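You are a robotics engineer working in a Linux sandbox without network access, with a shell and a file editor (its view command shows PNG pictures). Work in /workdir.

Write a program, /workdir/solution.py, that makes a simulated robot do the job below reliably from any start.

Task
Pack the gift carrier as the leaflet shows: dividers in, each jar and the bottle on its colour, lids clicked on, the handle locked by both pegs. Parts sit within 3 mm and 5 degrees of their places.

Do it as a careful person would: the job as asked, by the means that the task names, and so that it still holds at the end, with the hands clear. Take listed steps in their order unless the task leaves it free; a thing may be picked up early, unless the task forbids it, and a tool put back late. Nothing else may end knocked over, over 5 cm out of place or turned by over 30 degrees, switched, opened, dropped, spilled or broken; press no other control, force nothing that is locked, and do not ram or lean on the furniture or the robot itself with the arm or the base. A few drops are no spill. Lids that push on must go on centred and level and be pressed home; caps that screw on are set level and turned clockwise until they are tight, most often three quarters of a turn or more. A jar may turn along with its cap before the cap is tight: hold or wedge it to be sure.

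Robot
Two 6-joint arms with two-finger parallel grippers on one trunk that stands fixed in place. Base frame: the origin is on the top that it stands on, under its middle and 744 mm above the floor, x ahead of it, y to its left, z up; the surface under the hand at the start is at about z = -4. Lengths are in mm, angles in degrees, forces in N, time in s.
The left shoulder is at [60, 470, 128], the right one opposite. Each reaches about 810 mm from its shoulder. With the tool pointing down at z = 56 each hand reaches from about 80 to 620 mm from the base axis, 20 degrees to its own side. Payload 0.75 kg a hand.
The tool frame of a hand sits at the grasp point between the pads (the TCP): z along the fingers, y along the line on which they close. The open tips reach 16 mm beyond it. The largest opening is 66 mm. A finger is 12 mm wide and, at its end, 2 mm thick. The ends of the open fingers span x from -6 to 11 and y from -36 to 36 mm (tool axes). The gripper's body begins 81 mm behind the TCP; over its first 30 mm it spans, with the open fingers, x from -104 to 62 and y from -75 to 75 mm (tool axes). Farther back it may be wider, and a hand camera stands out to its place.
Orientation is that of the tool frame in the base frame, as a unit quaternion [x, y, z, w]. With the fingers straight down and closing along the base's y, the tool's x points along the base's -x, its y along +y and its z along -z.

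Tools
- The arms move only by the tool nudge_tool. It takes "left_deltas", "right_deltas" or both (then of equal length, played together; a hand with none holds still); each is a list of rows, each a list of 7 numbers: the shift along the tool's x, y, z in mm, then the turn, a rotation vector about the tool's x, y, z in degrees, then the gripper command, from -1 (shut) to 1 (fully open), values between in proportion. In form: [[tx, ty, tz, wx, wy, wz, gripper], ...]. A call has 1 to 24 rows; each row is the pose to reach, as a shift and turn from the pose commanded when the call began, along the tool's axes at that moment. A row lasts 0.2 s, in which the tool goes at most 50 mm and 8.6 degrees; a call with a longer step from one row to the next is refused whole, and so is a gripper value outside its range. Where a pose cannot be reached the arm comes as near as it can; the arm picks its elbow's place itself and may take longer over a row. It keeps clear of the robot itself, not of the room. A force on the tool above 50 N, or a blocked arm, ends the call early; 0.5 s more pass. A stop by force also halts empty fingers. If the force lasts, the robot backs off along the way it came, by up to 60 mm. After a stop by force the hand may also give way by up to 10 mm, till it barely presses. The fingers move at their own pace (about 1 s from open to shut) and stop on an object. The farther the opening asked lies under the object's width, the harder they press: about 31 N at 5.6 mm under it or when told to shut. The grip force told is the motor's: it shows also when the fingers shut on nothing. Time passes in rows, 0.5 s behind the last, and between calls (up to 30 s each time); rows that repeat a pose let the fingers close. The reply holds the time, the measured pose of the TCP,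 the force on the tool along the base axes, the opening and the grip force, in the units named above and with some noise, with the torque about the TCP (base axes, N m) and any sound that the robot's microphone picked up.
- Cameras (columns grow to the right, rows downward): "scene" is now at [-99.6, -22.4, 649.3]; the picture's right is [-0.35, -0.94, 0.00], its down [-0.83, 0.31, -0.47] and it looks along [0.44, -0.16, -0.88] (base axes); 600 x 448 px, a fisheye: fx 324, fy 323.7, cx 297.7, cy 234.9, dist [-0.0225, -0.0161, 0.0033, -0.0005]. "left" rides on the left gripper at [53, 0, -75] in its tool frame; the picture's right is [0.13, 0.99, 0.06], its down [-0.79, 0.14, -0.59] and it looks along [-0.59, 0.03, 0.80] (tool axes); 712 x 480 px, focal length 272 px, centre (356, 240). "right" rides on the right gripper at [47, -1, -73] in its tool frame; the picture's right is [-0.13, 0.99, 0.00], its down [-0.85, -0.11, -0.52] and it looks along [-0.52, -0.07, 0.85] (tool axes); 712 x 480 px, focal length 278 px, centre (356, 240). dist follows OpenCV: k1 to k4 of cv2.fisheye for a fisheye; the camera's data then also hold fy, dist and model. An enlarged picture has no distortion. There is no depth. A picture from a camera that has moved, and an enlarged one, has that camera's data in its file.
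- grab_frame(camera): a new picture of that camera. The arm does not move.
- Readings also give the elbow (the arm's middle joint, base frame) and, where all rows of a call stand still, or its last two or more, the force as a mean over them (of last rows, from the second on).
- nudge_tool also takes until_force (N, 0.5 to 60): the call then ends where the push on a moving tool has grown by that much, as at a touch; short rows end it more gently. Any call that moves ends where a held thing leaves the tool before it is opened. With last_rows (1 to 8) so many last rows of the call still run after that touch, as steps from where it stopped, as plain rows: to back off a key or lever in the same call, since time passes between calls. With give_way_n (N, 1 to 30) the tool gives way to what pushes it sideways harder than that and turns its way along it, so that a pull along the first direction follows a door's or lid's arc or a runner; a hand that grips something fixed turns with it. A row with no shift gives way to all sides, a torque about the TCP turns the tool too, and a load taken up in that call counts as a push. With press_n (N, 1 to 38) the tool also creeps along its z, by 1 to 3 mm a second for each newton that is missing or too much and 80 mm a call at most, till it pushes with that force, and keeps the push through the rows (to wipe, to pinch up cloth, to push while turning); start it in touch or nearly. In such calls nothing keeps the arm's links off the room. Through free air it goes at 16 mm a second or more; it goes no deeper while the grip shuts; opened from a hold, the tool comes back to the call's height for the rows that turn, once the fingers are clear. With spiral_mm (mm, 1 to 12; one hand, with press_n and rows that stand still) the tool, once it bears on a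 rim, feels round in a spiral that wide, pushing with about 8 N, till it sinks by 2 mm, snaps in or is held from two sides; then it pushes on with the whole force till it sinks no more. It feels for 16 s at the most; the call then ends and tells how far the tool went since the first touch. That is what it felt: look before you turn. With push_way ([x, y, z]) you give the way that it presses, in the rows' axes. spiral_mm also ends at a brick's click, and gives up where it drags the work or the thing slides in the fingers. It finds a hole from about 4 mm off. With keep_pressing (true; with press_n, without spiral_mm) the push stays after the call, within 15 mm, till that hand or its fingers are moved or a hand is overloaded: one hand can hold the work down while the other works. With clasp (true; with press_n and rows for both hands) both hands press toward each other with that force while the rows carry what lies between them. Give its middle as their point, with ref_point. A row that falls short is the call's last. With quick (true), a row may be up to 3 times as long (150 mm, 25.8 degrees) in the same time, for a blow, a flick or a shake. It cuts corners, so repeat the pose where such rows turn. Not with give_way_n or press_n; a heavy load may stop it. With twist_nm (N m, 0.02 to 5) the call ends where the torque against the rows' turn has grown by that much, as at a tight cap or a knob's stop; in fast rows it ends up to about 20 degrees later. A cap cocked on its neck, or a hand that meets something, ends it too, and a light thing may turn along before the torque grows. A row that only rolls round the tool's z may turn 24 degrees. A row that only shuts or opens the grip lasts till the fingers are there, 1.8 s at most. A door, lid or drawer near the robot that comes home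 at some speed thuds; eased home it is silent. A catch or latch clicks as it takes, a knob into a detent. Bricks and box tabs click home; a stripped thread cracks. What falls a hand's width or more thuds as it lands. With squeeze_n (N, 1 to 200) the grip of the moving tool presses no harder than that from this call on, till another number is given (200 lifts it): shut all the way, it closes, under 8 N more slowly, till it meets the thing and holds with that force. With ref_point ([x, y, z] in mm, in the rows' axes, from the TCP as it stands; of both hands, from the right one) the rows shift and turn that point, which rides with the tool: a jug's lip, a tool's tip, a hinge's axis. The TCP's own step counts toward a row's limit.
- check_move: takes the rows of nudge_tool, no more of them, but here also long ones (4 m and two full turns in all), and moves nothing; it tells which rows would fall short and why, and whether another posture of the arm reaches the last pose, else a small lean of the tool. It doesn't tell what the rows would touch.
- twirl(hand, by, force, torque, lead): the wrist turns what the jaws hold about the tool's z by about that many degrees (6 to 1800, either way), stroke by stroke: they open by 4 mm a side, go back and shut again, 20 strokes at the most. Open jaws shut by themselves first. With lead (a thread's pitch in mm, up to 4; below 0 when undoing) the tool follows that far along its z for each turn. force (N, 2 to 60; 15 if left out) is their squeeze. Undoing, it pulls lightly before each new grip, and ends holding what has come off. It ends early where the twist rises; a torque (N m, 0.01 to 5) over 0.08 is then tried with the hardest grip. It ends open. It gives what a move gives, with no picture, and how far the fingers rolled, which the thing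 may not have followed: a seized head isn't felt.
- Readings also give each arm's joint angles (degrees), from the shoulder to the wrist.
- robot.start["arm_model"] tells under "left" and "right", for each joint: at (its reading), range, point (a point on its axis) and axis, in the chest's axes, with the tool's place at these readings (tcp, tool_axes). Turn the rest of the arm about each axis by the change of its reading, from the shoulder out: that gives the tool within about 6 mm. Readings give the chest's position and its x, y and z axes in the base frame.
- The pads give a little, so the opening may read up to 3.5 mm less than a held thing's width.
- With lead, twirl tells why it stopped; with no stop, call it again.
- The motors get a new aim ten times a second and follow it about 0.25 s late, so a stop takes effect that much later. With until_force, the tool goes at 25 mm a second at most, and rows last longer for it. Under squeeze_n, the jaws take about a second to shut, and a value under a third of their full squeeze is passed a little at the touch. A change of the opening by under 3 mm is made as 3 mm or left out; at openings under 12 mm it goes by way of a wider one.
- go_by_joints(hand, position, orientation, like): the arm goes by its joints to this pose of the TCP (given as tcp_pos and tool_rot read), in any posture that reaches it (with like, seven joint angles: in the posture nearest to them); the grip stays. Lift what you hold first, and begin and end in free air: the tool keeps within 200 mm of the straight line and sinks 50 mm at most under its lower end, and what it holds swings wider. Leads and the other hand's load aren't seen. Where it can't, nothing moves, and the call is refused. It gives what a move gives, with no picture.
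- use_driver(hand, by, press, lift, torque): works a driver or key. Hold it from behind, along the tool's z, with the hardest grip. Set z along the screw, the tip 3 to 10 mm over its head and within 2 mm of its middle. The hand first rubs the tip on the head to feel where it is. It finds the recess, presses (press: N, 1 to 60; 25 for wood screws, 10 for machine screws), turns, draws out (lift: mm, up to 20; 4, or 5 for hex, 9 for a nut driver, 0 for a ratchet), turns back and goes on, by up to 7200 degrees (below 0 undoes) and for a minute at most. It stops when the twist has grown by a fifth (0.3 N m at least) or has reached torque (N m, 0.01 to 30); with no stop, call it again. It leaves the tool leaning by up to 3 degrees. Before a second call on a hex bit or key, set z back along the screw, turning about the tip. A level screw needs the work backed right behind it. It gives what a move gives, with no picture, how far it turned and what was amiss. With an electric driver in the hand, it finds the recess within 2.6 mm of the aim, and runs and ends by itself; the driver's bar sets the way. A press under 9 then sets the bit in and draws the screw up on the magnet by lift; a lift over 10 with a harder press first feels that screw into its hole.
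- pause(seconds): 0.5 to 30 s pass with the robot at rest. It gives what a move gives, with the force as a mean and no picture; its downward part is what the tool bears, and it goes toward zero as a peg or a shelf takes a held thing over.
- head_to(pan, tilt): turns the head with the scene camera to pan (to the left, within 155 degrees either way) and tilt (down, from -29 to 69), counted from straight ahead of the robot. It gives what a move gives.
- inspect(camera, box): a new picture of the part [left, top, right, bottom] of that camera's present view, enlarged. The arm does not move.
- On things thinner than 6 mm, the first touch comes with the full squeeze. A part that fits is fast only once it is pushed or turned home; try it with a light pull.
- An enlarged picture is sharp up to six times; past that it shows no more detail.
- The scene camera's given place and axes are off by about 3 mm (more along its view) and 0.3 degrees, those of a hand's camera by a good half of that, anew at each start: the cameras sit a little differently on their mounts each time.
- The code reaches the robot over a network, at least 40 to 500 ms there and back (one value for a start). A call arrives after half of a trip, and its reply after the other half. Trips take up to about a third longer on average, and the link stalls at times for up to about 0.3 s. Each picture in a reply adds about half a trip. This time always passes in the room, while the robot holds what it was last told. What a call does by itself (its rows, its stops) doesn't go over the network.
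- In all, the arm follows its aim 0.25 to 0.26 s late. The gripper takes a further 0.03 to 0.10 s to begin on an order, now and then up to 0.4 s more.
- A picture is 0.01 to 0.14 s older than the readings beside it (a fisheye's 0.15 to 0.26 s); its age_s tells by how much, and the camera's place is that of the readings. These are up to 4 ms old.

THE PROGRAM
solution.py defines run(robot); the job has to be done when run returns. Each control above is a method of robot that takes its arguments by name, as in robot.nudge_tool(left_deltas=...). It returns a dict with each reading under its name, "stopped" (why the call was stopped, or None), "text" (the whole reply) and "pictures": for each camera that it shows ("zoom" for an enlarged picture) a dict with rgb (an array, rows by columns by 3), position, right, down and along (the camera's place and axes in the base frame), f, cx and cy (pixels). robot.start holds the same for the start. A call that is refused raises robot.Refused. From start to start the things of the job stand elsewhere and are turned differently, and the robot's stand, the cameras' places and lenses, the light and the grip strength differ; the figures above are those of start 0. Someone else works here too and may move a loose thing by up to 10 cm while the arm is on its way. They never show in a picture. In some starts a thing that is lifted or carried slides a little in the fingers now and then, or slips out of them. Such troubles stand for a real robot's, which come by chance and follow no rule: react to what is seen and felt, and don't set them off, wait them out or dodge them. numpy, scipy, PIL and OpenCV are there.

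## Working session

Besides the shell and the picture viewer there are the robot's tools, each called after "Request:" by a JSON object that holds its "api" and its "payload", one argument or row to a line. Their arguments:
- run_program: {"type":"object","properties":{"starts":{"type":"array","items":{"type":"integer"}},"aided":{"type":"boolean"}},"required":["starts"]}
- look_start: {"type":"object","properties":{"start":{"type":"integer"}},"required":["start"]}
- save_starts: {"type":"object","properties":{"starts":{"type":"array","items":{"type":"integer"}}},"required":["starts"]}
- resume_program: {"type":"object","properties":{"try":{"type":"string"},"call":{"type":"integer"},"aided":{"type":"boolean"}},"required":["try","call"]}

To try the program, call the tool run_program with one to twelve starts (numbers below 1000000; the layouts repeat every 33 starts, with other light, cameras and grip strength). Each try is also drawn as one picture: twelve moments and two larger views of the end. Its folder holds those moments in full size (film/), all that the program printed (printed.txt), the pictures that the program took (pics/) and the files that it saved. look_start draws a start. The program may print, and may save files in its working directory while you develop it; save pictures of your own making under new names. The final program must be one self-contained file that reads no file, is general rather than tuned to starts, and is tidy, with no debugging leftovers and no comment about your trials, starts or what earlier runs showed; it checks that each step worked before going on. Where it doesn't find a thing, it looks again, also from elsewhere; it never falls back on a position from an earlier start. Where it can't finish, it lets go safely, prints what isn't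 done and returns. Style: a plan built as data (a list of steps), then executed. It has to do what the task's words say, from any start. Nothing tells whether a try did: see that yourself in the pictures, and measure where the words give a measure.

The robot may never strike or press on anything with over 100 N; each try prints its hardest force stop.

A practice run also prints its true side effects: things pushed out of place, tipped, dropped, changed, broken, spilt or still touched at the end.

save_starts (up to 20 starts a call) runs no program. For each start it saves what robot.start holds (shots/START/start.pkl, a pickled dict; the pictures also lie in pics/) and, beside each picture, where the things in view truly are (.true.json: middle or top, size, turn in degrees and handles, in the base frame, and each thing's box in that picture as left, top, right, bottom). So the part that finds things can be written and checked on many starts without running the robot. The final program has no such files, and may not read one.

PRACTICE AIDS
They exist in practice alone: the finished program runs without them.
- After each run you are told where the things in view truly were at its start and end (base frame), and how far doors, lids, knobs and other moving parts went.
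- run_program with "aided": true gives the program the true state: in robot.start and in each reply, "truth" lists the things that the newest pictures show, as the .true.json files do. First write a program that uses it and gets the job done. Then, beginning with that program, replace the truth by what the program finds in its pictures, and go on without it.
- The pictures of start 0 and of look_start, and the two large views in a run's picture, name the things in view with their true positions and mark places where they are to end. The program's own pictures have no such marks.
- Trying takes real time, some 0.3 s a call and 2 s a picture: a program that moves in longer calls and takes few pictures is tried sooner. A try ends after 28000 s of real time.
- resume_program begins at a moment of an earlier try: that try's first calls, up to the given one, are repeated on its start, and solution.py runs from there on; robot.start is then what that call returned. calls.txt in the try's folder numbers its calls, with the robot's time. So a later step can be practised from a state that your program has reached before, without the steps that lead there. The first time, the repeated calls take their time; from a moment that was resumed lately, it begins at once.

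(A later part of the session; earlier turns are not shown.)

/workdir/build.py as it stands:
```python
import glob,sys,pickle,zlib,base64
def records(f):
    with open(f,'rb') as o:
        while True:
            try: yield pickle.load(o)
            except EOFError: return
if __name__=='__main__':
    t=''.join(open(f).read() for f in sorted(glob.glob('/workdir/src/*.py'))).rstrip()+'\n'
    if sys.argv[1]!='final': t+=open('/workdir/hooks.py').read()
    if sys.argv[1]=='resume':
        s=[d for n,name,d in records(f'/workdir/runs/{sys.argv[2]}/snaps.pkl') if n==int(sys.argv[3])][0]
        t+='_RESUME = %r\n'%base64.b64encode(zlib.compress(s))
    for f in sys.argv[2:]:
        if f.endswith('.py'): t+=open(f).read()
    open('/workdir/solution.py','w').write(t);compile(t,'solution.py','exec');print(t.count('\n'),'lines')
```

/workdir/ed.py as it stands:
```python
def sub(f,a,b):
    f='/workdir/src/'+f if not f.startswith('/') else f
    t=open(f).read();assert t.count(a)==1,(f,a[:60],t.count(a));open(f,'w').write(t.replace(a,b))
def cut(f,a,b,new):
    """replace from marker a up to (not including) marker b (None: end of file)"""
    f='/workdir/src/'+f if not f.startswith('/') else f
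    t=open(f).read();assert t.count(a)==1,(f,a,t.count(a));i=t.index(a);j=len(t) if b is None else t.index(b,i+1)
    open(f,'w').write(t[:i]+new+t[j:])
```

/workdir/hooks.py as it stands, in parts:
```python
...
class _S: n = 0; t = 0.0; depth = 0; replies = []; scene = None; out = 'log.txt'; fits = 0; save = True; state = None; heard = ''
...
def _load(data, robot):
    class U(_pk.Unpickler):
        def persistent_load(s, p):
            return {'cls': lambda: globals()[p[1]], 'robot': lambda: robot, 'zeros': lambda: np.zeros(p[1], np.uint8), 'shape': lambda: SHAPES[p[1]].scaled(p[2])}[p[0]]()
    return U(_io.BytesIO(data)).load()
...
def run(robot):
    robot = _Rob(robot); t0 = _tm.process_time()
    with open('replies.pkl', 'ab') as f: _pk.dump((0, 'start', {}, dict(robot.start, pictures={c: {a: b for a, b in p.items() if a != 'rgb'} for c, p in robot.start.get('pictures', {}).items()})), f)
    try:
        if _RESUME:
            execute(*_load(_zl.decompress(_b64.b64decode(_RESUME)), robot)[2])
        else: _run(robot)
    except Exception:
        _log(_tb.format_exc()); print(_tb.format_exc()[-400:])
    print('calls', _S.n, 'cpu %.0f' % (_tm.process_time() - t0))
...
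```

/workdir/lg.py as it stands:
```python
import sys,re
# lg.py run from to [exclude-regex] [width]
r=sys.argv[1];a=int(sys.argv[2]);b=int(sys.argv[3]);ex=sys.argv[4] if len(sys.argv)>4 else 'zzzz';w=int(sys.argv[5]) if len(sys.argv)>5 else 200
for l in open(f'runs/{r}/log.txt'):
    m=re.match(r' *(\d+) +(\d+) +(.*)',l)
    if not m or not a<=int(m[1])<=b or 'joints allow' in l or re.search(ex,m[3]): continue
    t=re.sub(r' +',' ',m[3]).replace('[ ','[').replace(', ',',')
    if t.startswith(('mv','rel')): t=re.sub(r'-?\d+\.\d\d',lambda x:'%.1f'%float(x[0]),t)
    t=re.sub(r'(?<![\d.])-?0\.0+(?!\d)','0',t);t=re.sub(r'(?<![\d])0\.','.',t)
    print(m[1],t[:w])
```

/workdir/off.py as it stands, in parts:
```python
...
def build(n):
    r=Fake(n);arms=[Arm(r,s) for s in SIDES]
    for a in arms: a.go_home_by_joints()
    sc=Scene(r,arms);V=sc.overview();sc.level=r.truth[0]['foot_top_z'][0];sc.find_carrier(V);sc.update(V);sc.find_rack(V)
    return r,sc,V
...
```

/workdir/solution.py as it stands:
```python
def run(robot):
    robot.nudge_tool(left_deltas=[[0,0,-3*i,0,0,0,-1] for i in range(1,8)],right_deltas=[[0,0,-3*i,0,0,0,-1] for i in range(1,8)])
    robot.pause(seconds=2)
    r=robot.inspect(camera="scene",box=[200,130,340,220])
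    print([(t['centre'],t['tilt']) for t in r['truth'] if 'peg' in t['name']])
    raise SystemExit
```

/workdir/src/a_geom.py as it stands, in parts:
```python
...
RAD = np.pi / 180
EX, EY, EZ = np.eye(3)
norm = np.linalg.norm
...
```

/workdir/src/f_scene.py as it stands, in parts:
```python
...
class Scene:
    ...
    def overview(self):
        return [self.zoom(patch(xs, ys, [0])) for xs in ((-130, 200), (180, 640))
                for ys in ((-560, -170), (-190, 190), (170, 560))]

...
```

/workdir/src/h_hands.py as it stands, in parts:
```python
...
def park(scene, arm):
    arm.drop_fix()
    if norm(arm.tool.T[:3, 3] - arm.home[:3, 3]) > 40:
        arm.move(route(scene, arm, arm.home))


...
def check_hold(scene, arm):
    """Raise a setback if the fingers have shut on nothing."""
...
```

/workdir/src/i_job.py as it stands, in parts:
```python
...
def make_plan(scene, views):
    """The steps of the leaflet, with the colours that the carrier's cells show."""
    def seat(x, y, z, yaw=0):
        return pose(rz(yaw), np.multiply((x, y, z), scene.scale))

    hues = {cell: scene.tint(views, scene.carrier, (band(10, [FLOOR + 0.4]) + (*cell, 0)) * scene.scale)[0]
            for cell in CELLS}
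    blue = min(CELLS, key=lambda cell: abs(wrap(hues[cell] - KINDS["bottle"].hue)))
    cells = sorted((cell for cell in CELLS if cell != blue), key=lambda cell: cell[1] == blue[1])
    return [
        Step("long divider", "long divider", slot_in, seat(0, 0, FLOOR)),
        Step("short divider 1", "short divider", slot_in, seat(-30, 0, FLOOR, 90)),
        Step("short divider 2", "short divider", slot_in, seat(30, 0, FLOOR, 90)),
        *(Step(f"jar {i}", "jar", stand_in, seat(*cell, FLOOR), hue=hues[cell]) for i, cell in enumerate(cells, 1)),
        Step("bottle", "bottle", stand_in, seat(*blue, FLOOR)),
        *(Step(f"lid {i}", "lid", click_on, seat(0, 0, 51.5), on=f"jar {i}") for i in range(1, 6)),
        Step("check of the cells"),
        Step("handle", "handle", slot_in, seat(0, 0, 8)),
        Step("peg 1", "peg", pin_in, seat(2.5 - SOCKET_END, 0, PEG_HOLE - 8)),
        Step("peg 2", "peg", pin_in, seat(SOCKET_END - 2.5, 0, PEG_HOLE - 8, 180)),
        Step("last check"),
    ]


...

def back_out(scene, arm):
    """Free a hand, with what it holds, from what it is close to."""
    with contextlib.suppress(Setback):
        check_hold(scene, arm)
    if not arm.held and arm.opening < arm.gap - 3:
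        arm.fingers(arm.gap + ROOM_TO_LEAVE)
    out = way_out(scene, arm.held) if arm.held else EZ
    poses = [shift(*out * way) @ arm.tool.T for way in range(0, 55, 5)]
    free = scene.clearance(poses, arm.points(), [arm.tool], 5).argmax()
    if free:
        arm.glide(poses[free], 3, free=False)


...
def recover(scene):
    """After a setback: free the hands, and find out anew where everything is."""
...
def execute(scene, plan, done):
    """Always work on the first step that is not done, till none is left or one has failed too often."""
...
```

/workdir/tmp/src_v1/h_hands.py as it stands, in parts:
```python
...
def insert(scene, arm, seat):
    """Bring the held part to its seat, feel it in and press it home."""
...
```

```bash
cd /workdir && cat src/c_fit.py src/c_sweep.py; cat rp.py t36.py lint.py
```

```text
# ---------------------------------------------------------------- fitting shapes to pictures

class Frame:
    """A pose relative to a parent frame, or to the world."""

    def __init__(self, T, parent=None):
        self.T, self.parent = T, parent

    @property
    def W(self):
        return self.T if self.parent is None else self.parent.W @ self.T

    def chain(self):
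        return [self] + (self.parent.chain() if self.parent else [])

    def attach(self, parent):
        W = self.W
        self.T, self.parent = (inv(parent.W) @ W if parent else W), parent


class Thing(Frame):
    """A shape at a pose. One that has fallen need not rest flat on the table."""

    def __init__(self, kind, shape, T):
        super().__init__(T)
        self.kind, self.shape = kind, shape
        self.hue, self.seat, self.fallen = 0.0, None, False


def camera_pose(picture):
    return rigid(pose(np.transpose([picture["right"], picture["down"], picture["along"]]), picture["position"]))


class View:
    """A picture without distortion, the frame of its camera, and a mask of what the robot hides."""

    def __init__(self, picture, frame):
        self.rgb = np.ascontiguousarray(picture["rgb"])
        self.soft = cv2.GaussianBlur(self.rgb.astype(np.float32), (0, 0), 0.7)
        self.f, self.centre = picture["f"], np.array([picture["cx"], picture["cy"]]) - 0.5
        self.size = np.array(self.rgb.shape[1::-1])
        self.frame = frame
        self.mask = np.zeros(self.rgb.shape[:2], np.uint8)

    def project(self, points):
        c = apply(inv(self.frame.W), points)
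        return self.centre + self.f * c[..., :2] / np.maximum(c[..., 2:], 1e-3)

    def cover(self, blocks, margin):
        """Mask what these convex blocks hide, and a margin of pixels round it."""
        for block in blocks:
            ahead = block[apply(inv(self.frame.W), block)[:, 2] > 3]
            if len(ahead) > 2:
                hull = cv2.convexHull(np.clip(self.project(ahead), -2e4, 2e4).astype(np.int32))
                cv2.fillConvexPoly(self.mask, hull, 1)
        self.mask = cv2.dilate(self.mask, cv2.getStructuringElement(cv2.MORPH_ELLIPSE, (2 * margin + 1,) * 2))

    def shows(self, uv, border=3):
        inside = ((uv > border) & (uv < self.size - 1 - border)).all(-1)
        u, v = np.moveaxis(np.clip(uv + 0.5, 0, self.size - 1).astype(int), -1, 0)
        return inside & (self.mask[v, u] == 0)

    def sample(self, uv):
        uv = np.asarray(uv, np.float32)
        grid = uv.reshape(len(uv), -1, 2)
        values = cv2.remap(self.soft, grid, None, cv2.INTER_LINEAR, borderMode=cv2.BORDER_REPLICATE)
        return values.reshape(*uv.shape[:-1], 3)


def visible_edges(view, thing, others):
    """World points, tangents and polarities of the edges of a thing that a view shows."""
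    eye, W = view.frame.W[:3, 3], thing.W
    local_eye = apply(inv(W), eye)
    points, tangents, polarity = thing.shape.edges(local_eye)
    world, tangents = apply(W, points), tangents @ W[:3, :3].T
    across = norm(np.cross(tangents, unit(world - eye)), axis=1) > 0.25
    keep = np.flatnonzero(view.shows(view.project(world)) & across)
    keep = keep[~thing.shape.hides(local_eye, points[keep], -0.25)]
    for other in others:
        if other is not thing and len(keep):
            back = inv(other.W)
            grow = -0.25 if thing.chain()[-1] is other.chain()[-1] else 1.0
            keep = keep[~other.shape.hides(apply(back, eye), apply(back, world[keep]), grow)]
    return world[keep], tangents[keep], polarity[keep]


def colour_at(views, thing, points, others=()):
    """The usual colour, as logarithms, at those points of a thing that are in sight."""
    world, colours = apply(thing.W, points), []
    for view in views:
        uv = view.project(world)
        seen = view.shows(uv)
        for other in {thing, *others}:
            back = inv(other.W)
            seen &= ~other.shape.hides(apply(back, view.frame.W[:3, 3]), apply(back, world), -0.25)
        colours.extend(view.sample(uv)[seen])
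    return np.log(np.median(colours, axis=0) + 12) if len(colours) > 2 else None


class Probes:
    """Short search lines across the edges that things should have in a view."""

    def __init__(self, view, things, others, frames):
        found = [visible_edges(view, thing, others) for thing in things]
        self.view = view
        self.owner = np.concatenate([np.full(len(f[0]), i) for i, f in enumerate(found)])
        points, tangents, self.polarity = (np.concatenate(part) for part in zip(*found))
        self.uv = view.project(points)
        self.along = unit(view.project(points + 0.1 * tangents) - self.uv)
        self.normal = np.stack([self.along[:, 1], -self.along[:, 0]], 1)
        camera = view.frame.W
        c = apply(inv(camera), points)
        slope = np.column_stack([self.normal, -(self.normal * c[:, :2]).sum(1) / c[:, 2]])
        slope = (slope * (view.f / c[:, 2:])) @ camera[:3, :3].T
        self.per_mm = norm(slope, axis=1)
        self.J = np.zeros((len(points), 6 * len(frames)))
        for k, frame in enumerate(frames):
            sign = np.array([frame in thing.chain() for thing in things], float) - (frame in view.frame.chain())
            W = frame.W
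            turn = np.cross(points - W[:3, 3], slope) * RAD
            self.J[:, 6 * k:6 * k + 6] = sign[self.owner, None] * np.hstack([slope @ W[:3, :3], turn @ W[:3, :3]])

    def scan(self, reach):
        """Strength (0 to 1) and exact offset of the edges on each line, within reach pixels."""
        steps = np.arange(-reach - 2, reach + 3)
        if not len(self.uv):
            return np.zeros((2, 0, 2 * reach + 1))
        line = self.uv[:, None] + steps[:, None] * self.normal[:, None]
        colour = sum(self.view.sample(line + t * self.along[:, None]) for t in (-1.5, 0, 1.5)) / 3
        change = colour[:, 2:] - colour[:, :-2]
        level = (colour[:, 2:] + colour[:, :-2]) / 2 + 20
        size = norm(change, axis=2)
        relative = change / level
        light = relative.mean(2)
        contrast = np.sqrt(light ** 2 + 4 * relative.var(2))[:, 1:-1]
        before, here, after = size[:, :-2], size[:, 1:-1], size[:, 2:]
        peak = (here > before) & (here >= after) & self.view.shows(line[:, 2:-2], 2)
        offset = steps[2:-2] + np.clip(0.5 * (after - before) / (2 * here - before - after + 1e-6), -0.5, 0.5)
        strength = peak * contrast ** 2 / (contrast ** 2 + 0.12 ** 2)
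        strength *= np.where(light[:, 1:-1] * self.polarity[:, None] < 0, 0.3, 1.0)
        return strength, offset


def search(J, strength, prior, rng):
    """The change of pose, out of the prior's range, that brings most probes onto edges."""
    reach = strength.shape[1] // 2
    rows = np.arange(len(J))[:, None]
    root = np.linalg.cholesky(prior)
    A = J @ root
    gain, axes = np.linalg.eigh(A.T @ A / len(A))
    gain = np.sqrt(np.maximum(gain, 1e-9))
    blur = max(1.0, gain.max() / 3)
    pool, width = np.zeros((len(prior), 1)), 1.3 * np.ones_like(gain)
    while True:
        kernel = -0.5 * (np.arange(-int(3 * blur), int(3 * blur) + 1) / blur) ** 2
        soft = np.exp(ndimage.grey_dilation(np.log(strength + 1e-4), structure=kernel[None]))
        soft[:, [0, -1]] = 0
        parents = pool[:, rng.integers(pool.shape[1], size=700)]
        pool = np.hstack([pool, parents + axes @ (width[:, None] * rng.normal(size=parents.shape))])
        at = np.clip(A @ pool + reach + 0.5, 0, 2 * reach).astype(int)
        score = soft[rows, at].mean(0) - 0.003 * (pool ** 2).sum(0)
        pool = pool[:, np.argsort(-score)[:20]]
        if blur <= 0.9:
            return root @ pool[:, 0]
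        width = np.minimum(0.9 * blur / gain, 0.8)
        blur = max(0.9, 0.6 * blur)


def fit(views, things, priors, others=(), coarse=True):
    """Move the frames in priors (frame: covariance along its own axes) till the things' edges
    lie on the edges in the views. Gives the new covariances, and for each thing the share of
    its probes that found an edge and their number."""
    frames, rng = list(priors), np.random.default_rng(0)
    start = [frame.T.copy() for frame in frames]
    prior = block_diag(*priors.values())
    pull = inv(prior)
    others = list(dict.fromkeys([*things, *others]))

    def move(x):
        for k, frame in enumerate(frames):
            frame.T = frame.T @ twist(x[6 * k:6 * k + 6])

    for stage in ["search"] * coarse + [(2.0, 1.4, 1.0), (1.0, 0.8, 0.7, 0.7)]:
        probes = [Probes(view, things, others, frames) for view in views]
        J = np.vstack([p.J for p in probes])
        if len(J) < 6:
            return dict(priors), {thing: (0.0, 0) for thing in things}
        if stage == "search":
            reach = int(np.clip(3 * np.sqrt(np.percentile(((J @ prior) * J).sum(1), 90)) + 3, 6, 70))
            strength = np.vstack([p.scan(reach)[0] for p in probes])
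            some = rng.permutation(len(J))[:400]
            move(search(J[some], strength[some], prior, rng))
            continue
        strength, offset = (np.vstack(part) for part in zip(*(p.scan(7) for p in probes)))
        slack = np.hypot(1.0, 0.2 * np.concatenate([p.per_mm for p in probes]))
        gone = np.concatenate([between(T, frame.T) for T, frame in zip(start, frames)])
        x = np.zeros(len(prior))
        for sigma in stage:
            for _ in range(2):
                miss = (offset - (J @ x)[:, None]) / (sigma * slack[:, None])
                like = strength * np.exp(-0.5 * miss ** 2)
                total = like.sum(1) + 1e-9
                trust = total / (total + 0.12)
                weight = trust / slack ** 2
                H = J.T @ (J * weight[:, None]) + pull
                x = np.linalg.solve(H, J.T @ (weight * (like * offset).sum(1) / total) - pull @ gone)
        move(x)
    owner = np.concatenate([p.owner for p in probes])
    counts = np.bincount(owner, minlength=len(things))
    telling = np.sqrt(((J @ inv(J.T @ J + pull)) * J).sum(1)) + 1e-6
    shares = np.bincount(owner, telling * trust, len(things)) / (np.bincount(owner, telling, len(things)) + 1e-12)
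    after = inv(H)
    return ({frame: after[6 * k:6 * k + 6, 6 * k:6 * k + 6] for k, frame in enumerate(frames)},
            {thing: (shares[i], counts[i]) for i, thing in enumerate(things)})


# ---------------------------------------------------------------- sweeping the table for a shape

TABLE = np.array([[-140.0, -620.0], [720.0, 620.0]])
WAYS = 12


class Chart:
    """The edges in pictures taken from one place, by their direction, as they fall on the table."""

    def __init__(self, views, level):
        self.views, self.level, self.eye = views, level, views[0].frame.W[:3, 3]
        x, y = np.meshgrid(*(np.arange(*span) for span in TABLE.T), indexing="ij")
        ground = np.stack([x, y, np.full(x.shape, level)], -1)
        strength, angle = np.zeros((2, *x.shape), np.float32)
        for view in views:
            uv = view.project(ground)
            seen = cv2.erode(view.shows(uv).astype(np.uint8), np.ones((5, 5))) > 0
            colour = cv2.GaussianBlur(np.log(view.sample(uv) + 20), (0, 0), 0.7)
            colour = 2 * colour - colour.mean(2, keepdims=True)
            gx, gy = (cv2.Sobel(colour, -1, *order) / 4 for order in ((0, 1), (1, 0)))
            power = (gx ** 2 + gy ** 2).mean(2)
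            strength[seen] = (power / (power + 0.13 ** 2))[seen]
            angle[seen] = np.arctan2(2 * (gx * gy).sum(2), (gx ** 2 - gy ** 2).sum(2))[seen]
        near = cv2.getStructuringElement(cv2.MORPH_ELLIPSE, (5, 5))
        maps = np.array([cv2.dilate(strength * np.maximum(-np.cos(angle - 2 * np.pi * k / WAYS), 0) ** 3, near)
                         for k in range(WAYS)])
        self.maps = maps - 0.6 * np.roll(maps, WAYS // 2, axis=0)
        self.maps[:, [0, -1]] = self.maps[:, :, [0, -1]] = 0

    def cast(self, points):
        """Where points appear on the chart, and how much they are enlarged there."""
        larger = (self.eye[2] - self.level) / np.maximum(self.eye[2] - points[:, 2:], 20)
        return self.eye[:2] + (points[:, :2] - self.eye[:2]) * larger - TABLE[0], larger

    def erase(self, thing):
        """Take the edges of a known thing off the chart."""
        mask = np.zeros(self.maps.shape[1:], np.uint8)
        for block in thing.shape.blocks():
            at = self.cast(apply(thing.W, block))[0][:, ::-1].round().astype(np.int32)
            cv2.fillConvexPoly(mask, cv2.convexHull(at), 1)
        self.maps[:, cv2.dilate(mask, np.ones((7, 7))) > 0] = 0.25

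    def erase_edges(self, thing, others):
        """Take only the outlines of a known thing off the chart, so that what lies on it still shows."""
        mask = np.zeros(self.maps.shape[1:], np.uint8)
        for view in self.views:
            points, tangents, _ = visible_edges(view, thing, others)
            ends = np.stack([self.cast(points + way * tangents)[0][:, ::-1] for way in (-3, 3)], 1)
            cv2.polylines(mask, list(ends.round().astype(np.int32)), False, 1, 5)
        self.maps[:, mask > 0] = np.minimum(self.maps[:, mask > 0], 0.3)

    def sweep(self, shape, rests, count, cell=160, step=3):
        """The likeliest poses of a shape that lies on the table in one of the given ways."""
        found, moves = [], np.arange(-cell / 2, cell / 2, step)
        _, rows, columns = self.maps.shape
        busy = self.maps.max(0) > 0.5
        middles = [TABLE[0] + (i, j) + cell / 2
                   for i in range(0, rows - cell, cell) for j in range(60, columns - cell, cell)
                   if busy[i:i + cell + 30, j - 20:j + cell + 20].sum() > 300]
        for middle, rest in itertools.product(middles, rests):
            T = shift(*middle, self.level) @ rest
            eye = apply(inv(T), self.eye)
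            points, tangents, _ = shape.edges(eye)
            some = np.linspace(0, len(points) - 1, 110).astype(int)
            some = some[~shape.hides(eye, points[some], -0.25)]
            at, larger = self.cast(apply(T, points[some]))
            way = self.cast(apply(T, points[some] + tangents[some]))[0] - at
            way = np.round(np.arctan2(way[:, 1], way[:, 0]) * WAYS / np.pi).astype(int) % WAYS
            i = np.clip(at[:, :1] + larger * moves + 0.5, 0, rows - 1).astype(int) + rows * way[:, None]
            j = np.clip(at[:, 1:] + larger * moves + 0.5, 0, columns - 1).astype(int)
            score = self.maps.take(columns * i[:, :, None] + j[:, None]).mean(0)
            for a, b in np.argwhere((score >= cv2.dilate(score, np.ones((7, 7)))) & (score > 0.38)):
                found.append((score[a, b], moves[[a, b]], T))
        best = []
        for score, move, T in sorted(found, key=lambda entry: -entry[0]):
            T = shift(*move) @ T
            if all(norm(T[:3, 3] - B[:3, 3]) > 8 or norm(T[:3, :3] - B[:3, :3]) > 0.5 for _, B in best):
                best.append((score, T))
                if len(best) == count:
                    break
        return best


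def turned(period, step, rest=np.eye(4)):
    return [pose(rz(a)) @ rest for a in np.arange(0, period, step)]


from dev import *
from build import records
exec(compile(open('/workdir/hooks.py').read(),'hooks.py','exec'),sys.modules['dev'].__dict__)
from dev import *
import dev
S=dev._S;S.save=False;S.out='/dev/null'
class Diverged(Exception): pass
class Replay:
    Refused=RuntimeError
    def __init__(s,run):
        s.run=run;s.R={n:(name,k,r) for n,name,k,r in records(f'runs/{run}/replies.pkl')}
        f=f"shots/{run.split('start')[1]}/start.pkl"
        s.start=s.R[0][2] if 0 in s.R else pickle.load(open(f,'rb')) if os.path.exists(f) else None
        s.snaps=list(records(f'runs/{run}/snaps.pkl')) if os.path.exists(f'runs/{run}/snaps.pkl') else []
        ns=[n for n in s.R if n and s.R[n][2]['pictures']];fs=sorted((f for f in glob.glob(f'runs/{run}/pics/*.png') if '/000_' not in f),key=lambda f:int(f.split('/')[-1].split('_')[0]))
        if len(ns)!=len(fs): print('pics',len(ns),len(fs))
        s.files=dict(zip(ns[::-1],fs[::-1]))
        s.rob=dev._Rob(s)
    def reply(s,n):
        name,k,r=s.R[n];r=dict(r);r['pictures']={c:dict(p,n=n,rgb=cv2.imread(s.files[n])[:,:,::-1].copy()) for c,p in r['pictures'].items()};return r
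    def pic(s,n): return list(s.reply(n)['pictures'].values())[0]
    def __getattr__(s,name):
        def call(**k):
            if S.n+1 not in s.R or s.R[S.n+1][0]!=name: raise Diverged(name)
            return s.reply(S.n+1)
        return call
    def state(s,n,name):
        d=[d for m,x,d in s.snaps if m==n and x==name][0];a,k,st=dev._load(d,s.rob);S.n=n;S.scene=a[0];S.state=st;return a
    def each(s,name):
        for m,x,d in s.snaps:
            if x==name: yield m,s.state(m,name)
VIEWS=[]
dev._patch(View,'__init__',None,lambda s,*a:(VIEWS.append(s),VIEWS.__delitem__(slice(0,-12))))
def crop(view,things,k=2,pad=25,others=None,gamma=.7):
    im=draw(view,things,S.scene.things if others is None else others,k)
    uv=view.project(apply(things[0].W,things[0].shape.points));a=np.clip(uv.min(0)-pad,0,view.size-40)*k;b=np.clip(uv.max(0)+pad,40,view.size)*k
    im=im[int(a[1]):int(b[1]),int(a[0]):int(b[0])];return np.ascontiguousarray((255*(im/255)**gamma).astype(np.uint8))
def fitw(im,w=460,h=400):
    k=min(w/im.shape[1],h/im.shape[0]);return cv2.resize(im,None,fx=k,fy=k,interpolation=cv2.INTER_AREA if k<1 else cv2.INTER_CUBIC)
# replay a recover() offline, then plan
from rp import *
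R=Replay(sys.argv[1]);sc,=R.state(int(sys.argv[2]),'recover');S.out='/dev/stdout';t=time.time()
try: dev._execute(*S.state)
except Diverged as e: print('diverged',e)
print(time.time()-t)
import dis,builtins,glob,types,re
src=''.join(open(f).read() for f in sorted(glob.glob('/workdir/src/*.py')));code=compile(src,'s','exec');g={};exec(code,g)
def walk(c):
    for i in dis.get_instructions(c):
        if i.opname in('LOAD_GLOBAL',) and i.argval not in g and not hasattr(builtins,i.argval): print('undefined',i.argval,'in',c.co_name)
    for k in c.co_consts:
        if isinstance(k,types.CodeType): walk(k)
walk(code)
for n in set(re.findall(r'def (\w+)',src))|{k for k in g if k.isupper()}:
    if len(re.findall(r'\b'+n+r'\b',src))<2 and n not in('run',): print('unused',n)
for o,cls in(('scene','Scene'),('arm','Arm')):
    for a in set(re.findall(r'\b'+o+r'\.(\w+)',src)):
        if not hasattr(g[cls],a) and 'self.'+a not in src: print('no attr',o,a)
for i,l in enumerate(src.split('\n')):
    if len(l)>120: print('long',i+1,len(l),l.strip()[:40])
```

```bash
cd /workdir && python3 - <<'E'
from ed import *
sub('i_job.py','seat(2.5 - SOCKET_END','seat(1.7 - SOCKET_END')
sub('i_job.py','seat(SOCKET_END - 2.5','seat(SOCKET_END - 1.7')
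sub('a_geom.py','EX, EY, EZ = np.eye(3)','EX, EZ = np.eye(3)[[0, 2]]')
E
python3 lint.py; python3 build.py dev; cat dev.py | head -40; python3 lg.py 014_start5 230 262 'mv|fit' 260; timeout 280 python3 t36.py 014_start5 238 | cut -c1-400
```

```text
2139 lines
import os
os.environ['OPENBLAS_NUM_THREADS']='1'
import glob,pickle,sys,time,json
for _f in sorted(glob.glob('/workdir/src/*.py')): exec(compile(open(_f).read(),_f,'exec'))
from mont import mont
np.set_printoptions(precision=2,suppress=True,linewidth=200,floatmode='fixed',sign=' ')
def draw(view,things,others=(),k=1,col=(0,255,0),im=None):
    if im is None:
        im=view.rgb[:,:,::-1].copy(); im[view.mask>0]=im[view.mask>0]//2+np.uint8([60,0,0])
        if k!=1: im=cv2.resize(im,None,fx=k,fy=k,interpolation=cv2.INTER_CUBIC)
    for t in things:
        P,_,_=visible_edges(view,t,[*things,*others])
        for u in (view.project(P)+0.5)*k-0.5: cv2.circle(im,(int(round(u[0])),int(round(u[1]))),1,col,-1)
    return im
230 >locate right jar@[300,-126,-9]
236 fingers 0 44.4
237 >stand_in right
238 TEXT stopped in row 7 (right hand): the held thing left the tool; the commanded pose is now the measured one
238 SETBACK the right arm was stopped: stopped in row 7 (right hand): the held thing left the tool; the commanded pose is now the measured one
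238 >recover
246 scene carrier@[268,43,-9] leaflet@[520,-35,-9] handle@[485,385,-11] bottle@[470,-318,-9] jar@[459,-209,-9]h108 lid@[397,-46,-9] lid@[110,327,-9] lid@[232,-236,-9] lid@[375,32,-9] lid@[185,381,-9] peg@[203,-171,-9] peg@[211,-294,-9] rack@[268,271,-9]
246 >put_aside right
246 >set_down right
247 >watch right
247 SETBACK the jar has left the fingers
247 >recover
254 scene carrier@[268,43,-9] leaflet@[520,-35,-9] handle@[485,385,-11] bottle@[470,-318,-9] jar@[459,-209,-9]h108 lid@[397,-46,-9] lid@[110,327,-9] lid@[232,-236,-9] lid@[375,32,-9] lid@[185,381,-9] peg@[203,-171,-9] peg@[211,-294,-9] rack@[268,271,-9]
254 >search_table
 238     0  >perform jar 4
 238     0   SETBACK no jar for it is to be seen
 238     0  >recover
 240   489   mv 26 [ 330.00 -500.00  280.00] miss [ 1.11 -1.02 -1.31] [ 1.49 -0.23  0.07] gap 0.0
 246   489   fit [242, 243, 245, 246] carrier 0.86/667 | carrier[-0.0 -0.0 0.0 -0.0 0.0 -0.0]
 246   489   scene carrier@[268,43,-9] leaflet@[520,-35,-9] handle@[485,385,-11] bottle@[470,-318,-9] jar@[459,-209,-9]h108 lid@[397,-46,-9] lid@[110,327,-9] lid@[232,-236,-9] lid@[375,32,-9] lid@[185,381,-9] peg@[203,-171,-9] peg@[211,-294,-9] rack@[268,271,-9] jar@[314,-125,14]h54L90
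 246   489   >search_table
 246   489  >perform jar 4
 246   489   >take right jar@[314, -125, 14] cost 5.4 tilt 45 [120.0, -240.0] q[30, 26, 108, 51, 61, -122]
 247   501    mv 24 [ 333.60 -155.30   79.60] miss [ -0.83 -80.83 -12.31] [-34.24   4.10 -75.71] gap 0.0
 247   501    >locate right jar@[314, -125, 14]
jar 4: no jar for it is to be seen
diverged grab_frame
4.398718357086182
```

```bash
cd /workdir && python3 - <<'E'
from ed import *
sub('i_job.py','''        back_out(scene, arm)
        park(scene, arm)
    views = scene.overview()''','''        back_out(scene, arm)
        park(scene, arm)
        with contextlib.suppress(Setback):
            check_hold(scene, arm)
    views = scene.overview()''')
sub('/workdir/hooks.py','''            execute(*_load(_zl.decompress(_b64.b64decode(_RESUME)), robot)[2])''','''            st = _S.state = _load(_zl.decompress(_b64.b64decode(_RESUME)), robot)[2]; _S.scene = st[0]
            if _FIRST == 'recover':
                try: recover(st[0])
                except Setback as e: print(e)
            execute(*st)''')
sub('/workdir/build.py','''        s=[d for n,name,d in records(f'/workdir/runs/{sys.argv[2]}/snaps.pkl') if n==int(sys.argv[3])][0]''','''        name,s=[(name,d) for n,name,d in records(f'/workdir/runs/{sys.argv[2]}/snaps.pkl') if n==int(sys.argv[3])][0]
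        t+='_FIRST = %r\\n'%name''')
E
python3 - <<'E'
import sys; sys.path.insert(0,'/workdir')
from build import records
print([(n,name) for n,name,d in records('/workdir/runs/014_start5/snaps.pkl') if 225<n<260])
print([(n,name) for n,name,d in records('/workdir/runs/014_start6/snaps.pkl') if 265<n<300])
E
python3 build.py resume 014_start5 238
```

```text
[(229, 'perform'), (229, 'take'), (230, 'locate'), (237, 'stand_in'), (238, 'recover'), (246, 'put_aside'), (246, 'set_down'), (247, 'watch'), (247, 'recover'), (254, 'search_table')]
[(268, 'perform'), (268, 'take'), (270, 'locate'), (276, 'stand_in'), (277, 'recover'), (284, 'put_aside'), (284, 'set_down'), (285, 'watch'), (285, 'recover'), (292, 'search_table')]
2147 lines
```

Request:
{"api": "resume_program", "payload": {
  "try": "014_start5",
  "call": 238,
  "aided": true
}}

```text
start 5: the program ran to its end; ended at 986 s after 261 calls; force stops 0; side effects: none; picture: runs/016_start5/film.png
truly, at the start (base frame, mm): gift carrier middle [271.0, 44.0, 15.0], turned -87.0 degrees; long divider middle [311.0, 274.0, 14.0], turned 93.0 degrees; short divider middle [269.0, 272.0, 14.0], turned 93.0 degrees; short divider middle [228.0, 270.0, 14.0], turned 93.0 degrees; star anise jar middle [321.0, -198.0, 24.0], turned -74.0 degrees; cinnamon jar middle [410.0, -105.0, 24.0], turned -74.0 degrees; clove jar middle [319.0, -358.0, 24.0], turned 88.0 degrees; cardamom jar middle [464.0, -207.0, 24.0], turned -114.0 degrees; coriander jar middle [305.0, -125.0, 24.0], turned 22.0 degrees; fish sauce bottle middle [476.0, -316.0, 41.0], turned -32.0 degrees; carrying handle middle [377.0, 231.0, 58.0], turned -92.0 degrees; locking peg middle [208.0, -170.0, 0.0], turned 130.0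 degrees; locking peg middle [216.0, -294.0, 0.0], turned 111.0 degrees; jar lid middle [111.0, 326.0, 0.0], turned 5.0 degrees; jar lid middle [237.0, -236.0, 0.0], turned 62.0 degrees; jar lid middle [186.0, 381.0, 0.0], turned -71.0 degrees
truly, at the end (base frame, mm): gift carrier middle [271.0, 43.0, 15.0], turned -87.0 degrees; long divider middle [271.0, 43.0, 20.0], turned 93.0 degrees; short divider middle [272.0, 12.0, 20.0], turned -177.0 degrees; short divider middle [269.0, 75.0, 20.0], turned -177.0 degrees; star anise jar middle [237.0, 104.0, 35.0], turned -87.0 degrees; cinnamon jar middle [240.0, 42.0, 35.0], turned -42.0 degrees; clove jar middle [243.0, -19.0, 35.0], turned 105.0 degrees; cardamom jar middle [300.0, 107.0, 35.0], turned -97.0 degrees; coriander jar middle [306.0, -17.0, 35.0], turned 130.0 degrees; fish sauce bottle middle [303.0, 45.0, 51.0], turned -16.0 degrees; carrying handle middle [481.0, 391.0, 58.0], turned -44.0 degrees; locking peg middle [208.0, -170.0, 0.0], turned 130.0 degrees; locking peg middle [216.0, -294.0, 0.0], turned 111.0 degrees; jar lid middle [111.0, 326.0, 0.0], turned 5.0 degrees; jar lid middle [243.0, -19.0, 64.0], turned 64.0 degrees; jar lid middle [186.0, 381.0, 0.0], turned -71.0 degrees
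jar 4: jar 4 is 2.1 mm and 0.0 degrees off its place
lid 3: the left arm was stopped: stopped in row 18 (left hand): the arm was blocked (arm near the robot's body); the commanded pose is now the measured one
lid 3: the fingers did not shut on the lid
lid 3: the fingers did not shut on the lid
lid 3: the lid is not where it was seen
lid 3: the left hand finds no clear way
lid 3: the left hand finds no clear way
lid 3: the left hand finds no clear way
lid 3: the left hand finds no clear way
The left hand is not parked: the left hand finds no clear way
calls 261 cpu 30
```

```bash
cd /workdir && python3 lg.py 016_start5 0 262 'mv|fit|rel|watch|let_go|fingers' 200
```

```text
0 >recover
8 scene carrier@[268,43,-9] leaflet@[520,-35,-9] handle@[485,385,-11] bottle@[470,-318,-9] jar@[459,-209,-9]h108 lid@[397,-46,-9] lid@[110,327,-9] lid@[232,-236,-9] lid@[375,32,-9] lid@[185,381,-9] peg@
8 >search_table
8 >perform jar 4
8 >take right jar@[314,-125,14] cost 5.4 tilt 45 [120.0,-240.0] q[30,26,108,51,61,-122]
9 >locate right jar@[314,-125,14]
19 >set_down right
26 >locate right jar@[127,-239,-9]
27 >take right jar@[128,-237,-10] cost 5.1 tilt 12 seat q[75,-1,130,-1,61,3]
28 >locate right jar@[128,-237,-10]
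36 >stand_in right
56 >measure jar@[301,-19,1] right
56 MEASURED jar 2.1 0 [-.58 1.95 .27] [.01 0 0] seat [-62,-31]
56 SETBACK jar 4 is 2.1 mm and 0 degrees off its place
56 >recover
64 scene carrier@[268,43,-9] leaflet@[520,-35,-9] handle@[485,385,-11] bottle@[470,-318,-9] jar@[459,-209,-9]h108 lid@[397,-46,-9] lid@[110,327,-9] lid@[232,-236,-9] lid@[375,32,-9] lid@[185,381,-9] peg@
64 >search_table
64 >perform jar 4
64 >take right jar@[299,-19,2] cost 6.0 tilt 12 seat q[58,34,74,11,69,-79]
66 >locate right jar@[299,-19,2]
72 >stand_in right
93 >measure jar@[303,-18,3] right
93 MEASURED jar 1.7 0 [.82 -1.49 .38] [0 .01 0] seat [-62,-31]
93 >perform jar 5
93 >take right jar@[459,-209,-9] cost 6.2 tilt 24 seat q[38,18,106,-16,33,37]
94 >locate right jar@[459,-209,-9]
103 >stand_in right
120 >measure jar@[297,106,3] right
120 MEASURED jar 1.3 0 [-.33 -1.22 .14] [-.03 0 0] seat [62,-31]
120 >perform bottle
120 >take right bottle@[470,-318,-9] cost 4.3 tilt 12 seat q[20,15,105,2,46,-8]
121 >locate right bottle@[470,-318,-9]
128 >stand_in right
144 >measure bottle@[300,44,2] right
144 MEASURED bottle 1.6 .1 [.21 -1.59 .15] [-.01 -.05 0] seat [0,-31]
144 >perform lid 1
144 >take right lid@[232,-236,-9] cost 5.4 tilt 0 seat q[55,4,131,-2,43,-2]
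145 >locate right lid@[232,-236,-9]
153 >click_on right
172 TEXT heard: snap
177 >measure jar@[238,-19,2] right
177 MEASURED jar 1.6 0 [1.39 -.54 .54] [.01 .02 0] seat [-62,31]
177 >perform lid 2
177 >take right lid@[397,-46,-9] cost 5.7 tilt 12 seat q[55,39,74,-10,56,48]
178 >locate right lid@[397,-46,-9]
184 >click_on right
202 TEXT heard: snap
207 >measure jar@[236,42,2] right
207 MEASURED jar .3 0 [-.21 -.23 .14] [0 .02 0] seat [0,31]
207 >perform lid 3
207 >take left lid@[185,381,-9] cost 5.7 tilt 12 seat q[-23,-13,152,-12,51,-33]
210 TEXT stops so far: 1 | stopped in row 18 (left hand): the arm was blocked (arm near the robot's body); the commanded pose is now the measured one
210 SETBACK the left arm was stopped: stopped in row 18 (left hand): the arm was blocked (arm near the robot's body); the commanded pose is now the measured one
210 >recover
211 TEXT stops so far: 1
217 scene carrier@[267,43,-9] leaflet@[520,-35,-9] handle@[485,385,-11] lid@[110,327,-9] lid@[375,32,-9] lid@[185,381,-9] peg@[203,-171,-9] peg@[211,-294,-9] rack@[268,271,-9]
217 >search_table
217 >perform lid 3
217 >take left lid@[185,381,-9] cost 5.7 tilt 12 seat q[-23,-13,152,-12,51,-33]
218 TEXT stops so far: 1
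218 >locate left lid@[185,381,-9]
221 TEXT left hand out of reach,approached as far as the arm can: row 2 (row 2: the arm would meet the robot's body; short by 5.0 mm and 0 degrees) | stops so far: 1
222 TEXT stops so far: 1
223 TEXT left hand out of reach,approached as far as the arm can: row 3 (row 3: the arm would meet the robot's body; short by 3.0 mm and 0 degrees) | stops so far: 1
224 TEXT left hand out of reach,approached as far as the arm can: row 3 (row 3: the arm would meet the robot's body; short by 3.0 mm and 0 degrees) | stops so far: 1
225 TEXT left hand out of reach,approached as far as the arm can: row 4 (row 4: the arm would meet the robot's body; short by 8.0 mm and 0 degrees) | stops so far: 1
226 TEXT left hand out of reach,approached as far as the arm can: row 6 (row 6: the arm would meet the robot's body; short by 7.0 mm and 0 degrees) | stops so far: 1
227 TEXT left hand out of reach,approached as far as the arm can: row 7 (row 7: the arm would meet the robot's body; short by 5.0 mm and 0 degrees) | stops so far: 1
228 TEXT left hand out of reach,approached as far as the arm can: row 7 (row 7: the arm would meet the robot's body; short by 8.0 mm and 1.0 degrees) | stops so far: 1
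229 TEXT stops so far: 1
229 >recover
230 TEXT stops so far: 1
236 scene carrier@[267,43,-9] leaflet@[520,-35,-9] handle@[485,385,-11] lid@[110,327,-9] lid@[375,32,-9] lid@[186,381,-9] peg@[203,-171,-9] peg@[211,-294,-9] rack@[268,271,-9]
236 >search_table
236 >perform lid 3
236 >take left lid@[186,381,-9] cost 5.7 tilt 12 seat q[-23,-12,152,-12,51,-33]
237 TEXT stops so far: 1
237 >locate left lid@[186,381,-9]
240 TEXT left hand out of reach,approached as far as the arm can: row 9 (row 9: the arm would meet the robot's body; short by 9.0 mm and 0 degrees) | stops so far: 1
241 TEXT left hand out of reach,approached as far as the arm can: row 6 (row 6: the arm would meet the robot's body; short by 4.0 mm and 0 degrees) | stops so far: 1
242 TEXT left hand out of reach,approached as far as the arm can: row 13 (row 13: the arm would meet the robot's body; short by 4.0 mm and 0 degrees) | stops so far: 1
243 TEXT left hand out of reach,approached as far as the arm can: row 13 (row 13: the arm would meet the robot's body; short by 4.0 mm and 0 degrees) | stops so far: 1
244 TEXT left hand out of reach,approached as far as the arm can: row 14 (row 14: the arm would meet the robot's body; short by 5.0 mm and 0 degrees) | stops so far: 1
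245 TEXT stops so far: 1
246 TEXT stops so far: 1
247 TEXT left hand out of reach,approached as far as the arm can: row 17 (row 17: the arm would meet the robot's body; short by 3.0 mm and 0 degrees) | stops so far: 1
248 TEXT stops so far: 1
248 >recover
249 TEXT left hand out of reach,approached as far as the arm can: row 14 (row 14: joint 5 at its end (1 is at the shoulder); short by 11.0 mm and 0 degrees) | stops so far: 1
250 TEXT stops so far: 1
256 scene carrier@[267,43,-9] leaflet@[520,-35,-9] handle@[485,385,-11] lid@[110,327,-9] lid@[375,32,-9] lid@[185,381,-9] peg@[203,-171,-9] peg@[211,-294,-9] rack@[268,271,-9]
256 >search_table
256 >perform lid 3
256 >take left lid@[185,381,-9] cost 5.7 tilt 12 seat q[-23,-13,152,-12,51,-33]
257 TEXT left hand out of reach,approached as far as the arm can: row 3 (row 3: joint 5 at its end (1 is at the shoulder); short by 40.0 mm and 4.0 degrees) | stops so far: 1
257 >locate left lid@[185,381,-9]
258 SETBACK the lid is not where it was seen
258 >recover
259 TEXT left hand out of reach,approached as far as the arm can: row 1 (row 1: joint 5 at its end (1 is at the shoulder); short by 40.0 mm and 3.0 degrees) | stops so far: 1
259 SETBACK the left hand finds no clear way
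259 >recover
260 TEXT stops so far: 1
260 SETBACK the left hand finds no clear way
260 >recover
261 TEXT stops so far: 1
261 SETBACK the left hand finds no clear way
261 >recover
261 SETBACK the left hand finds no clear way
```

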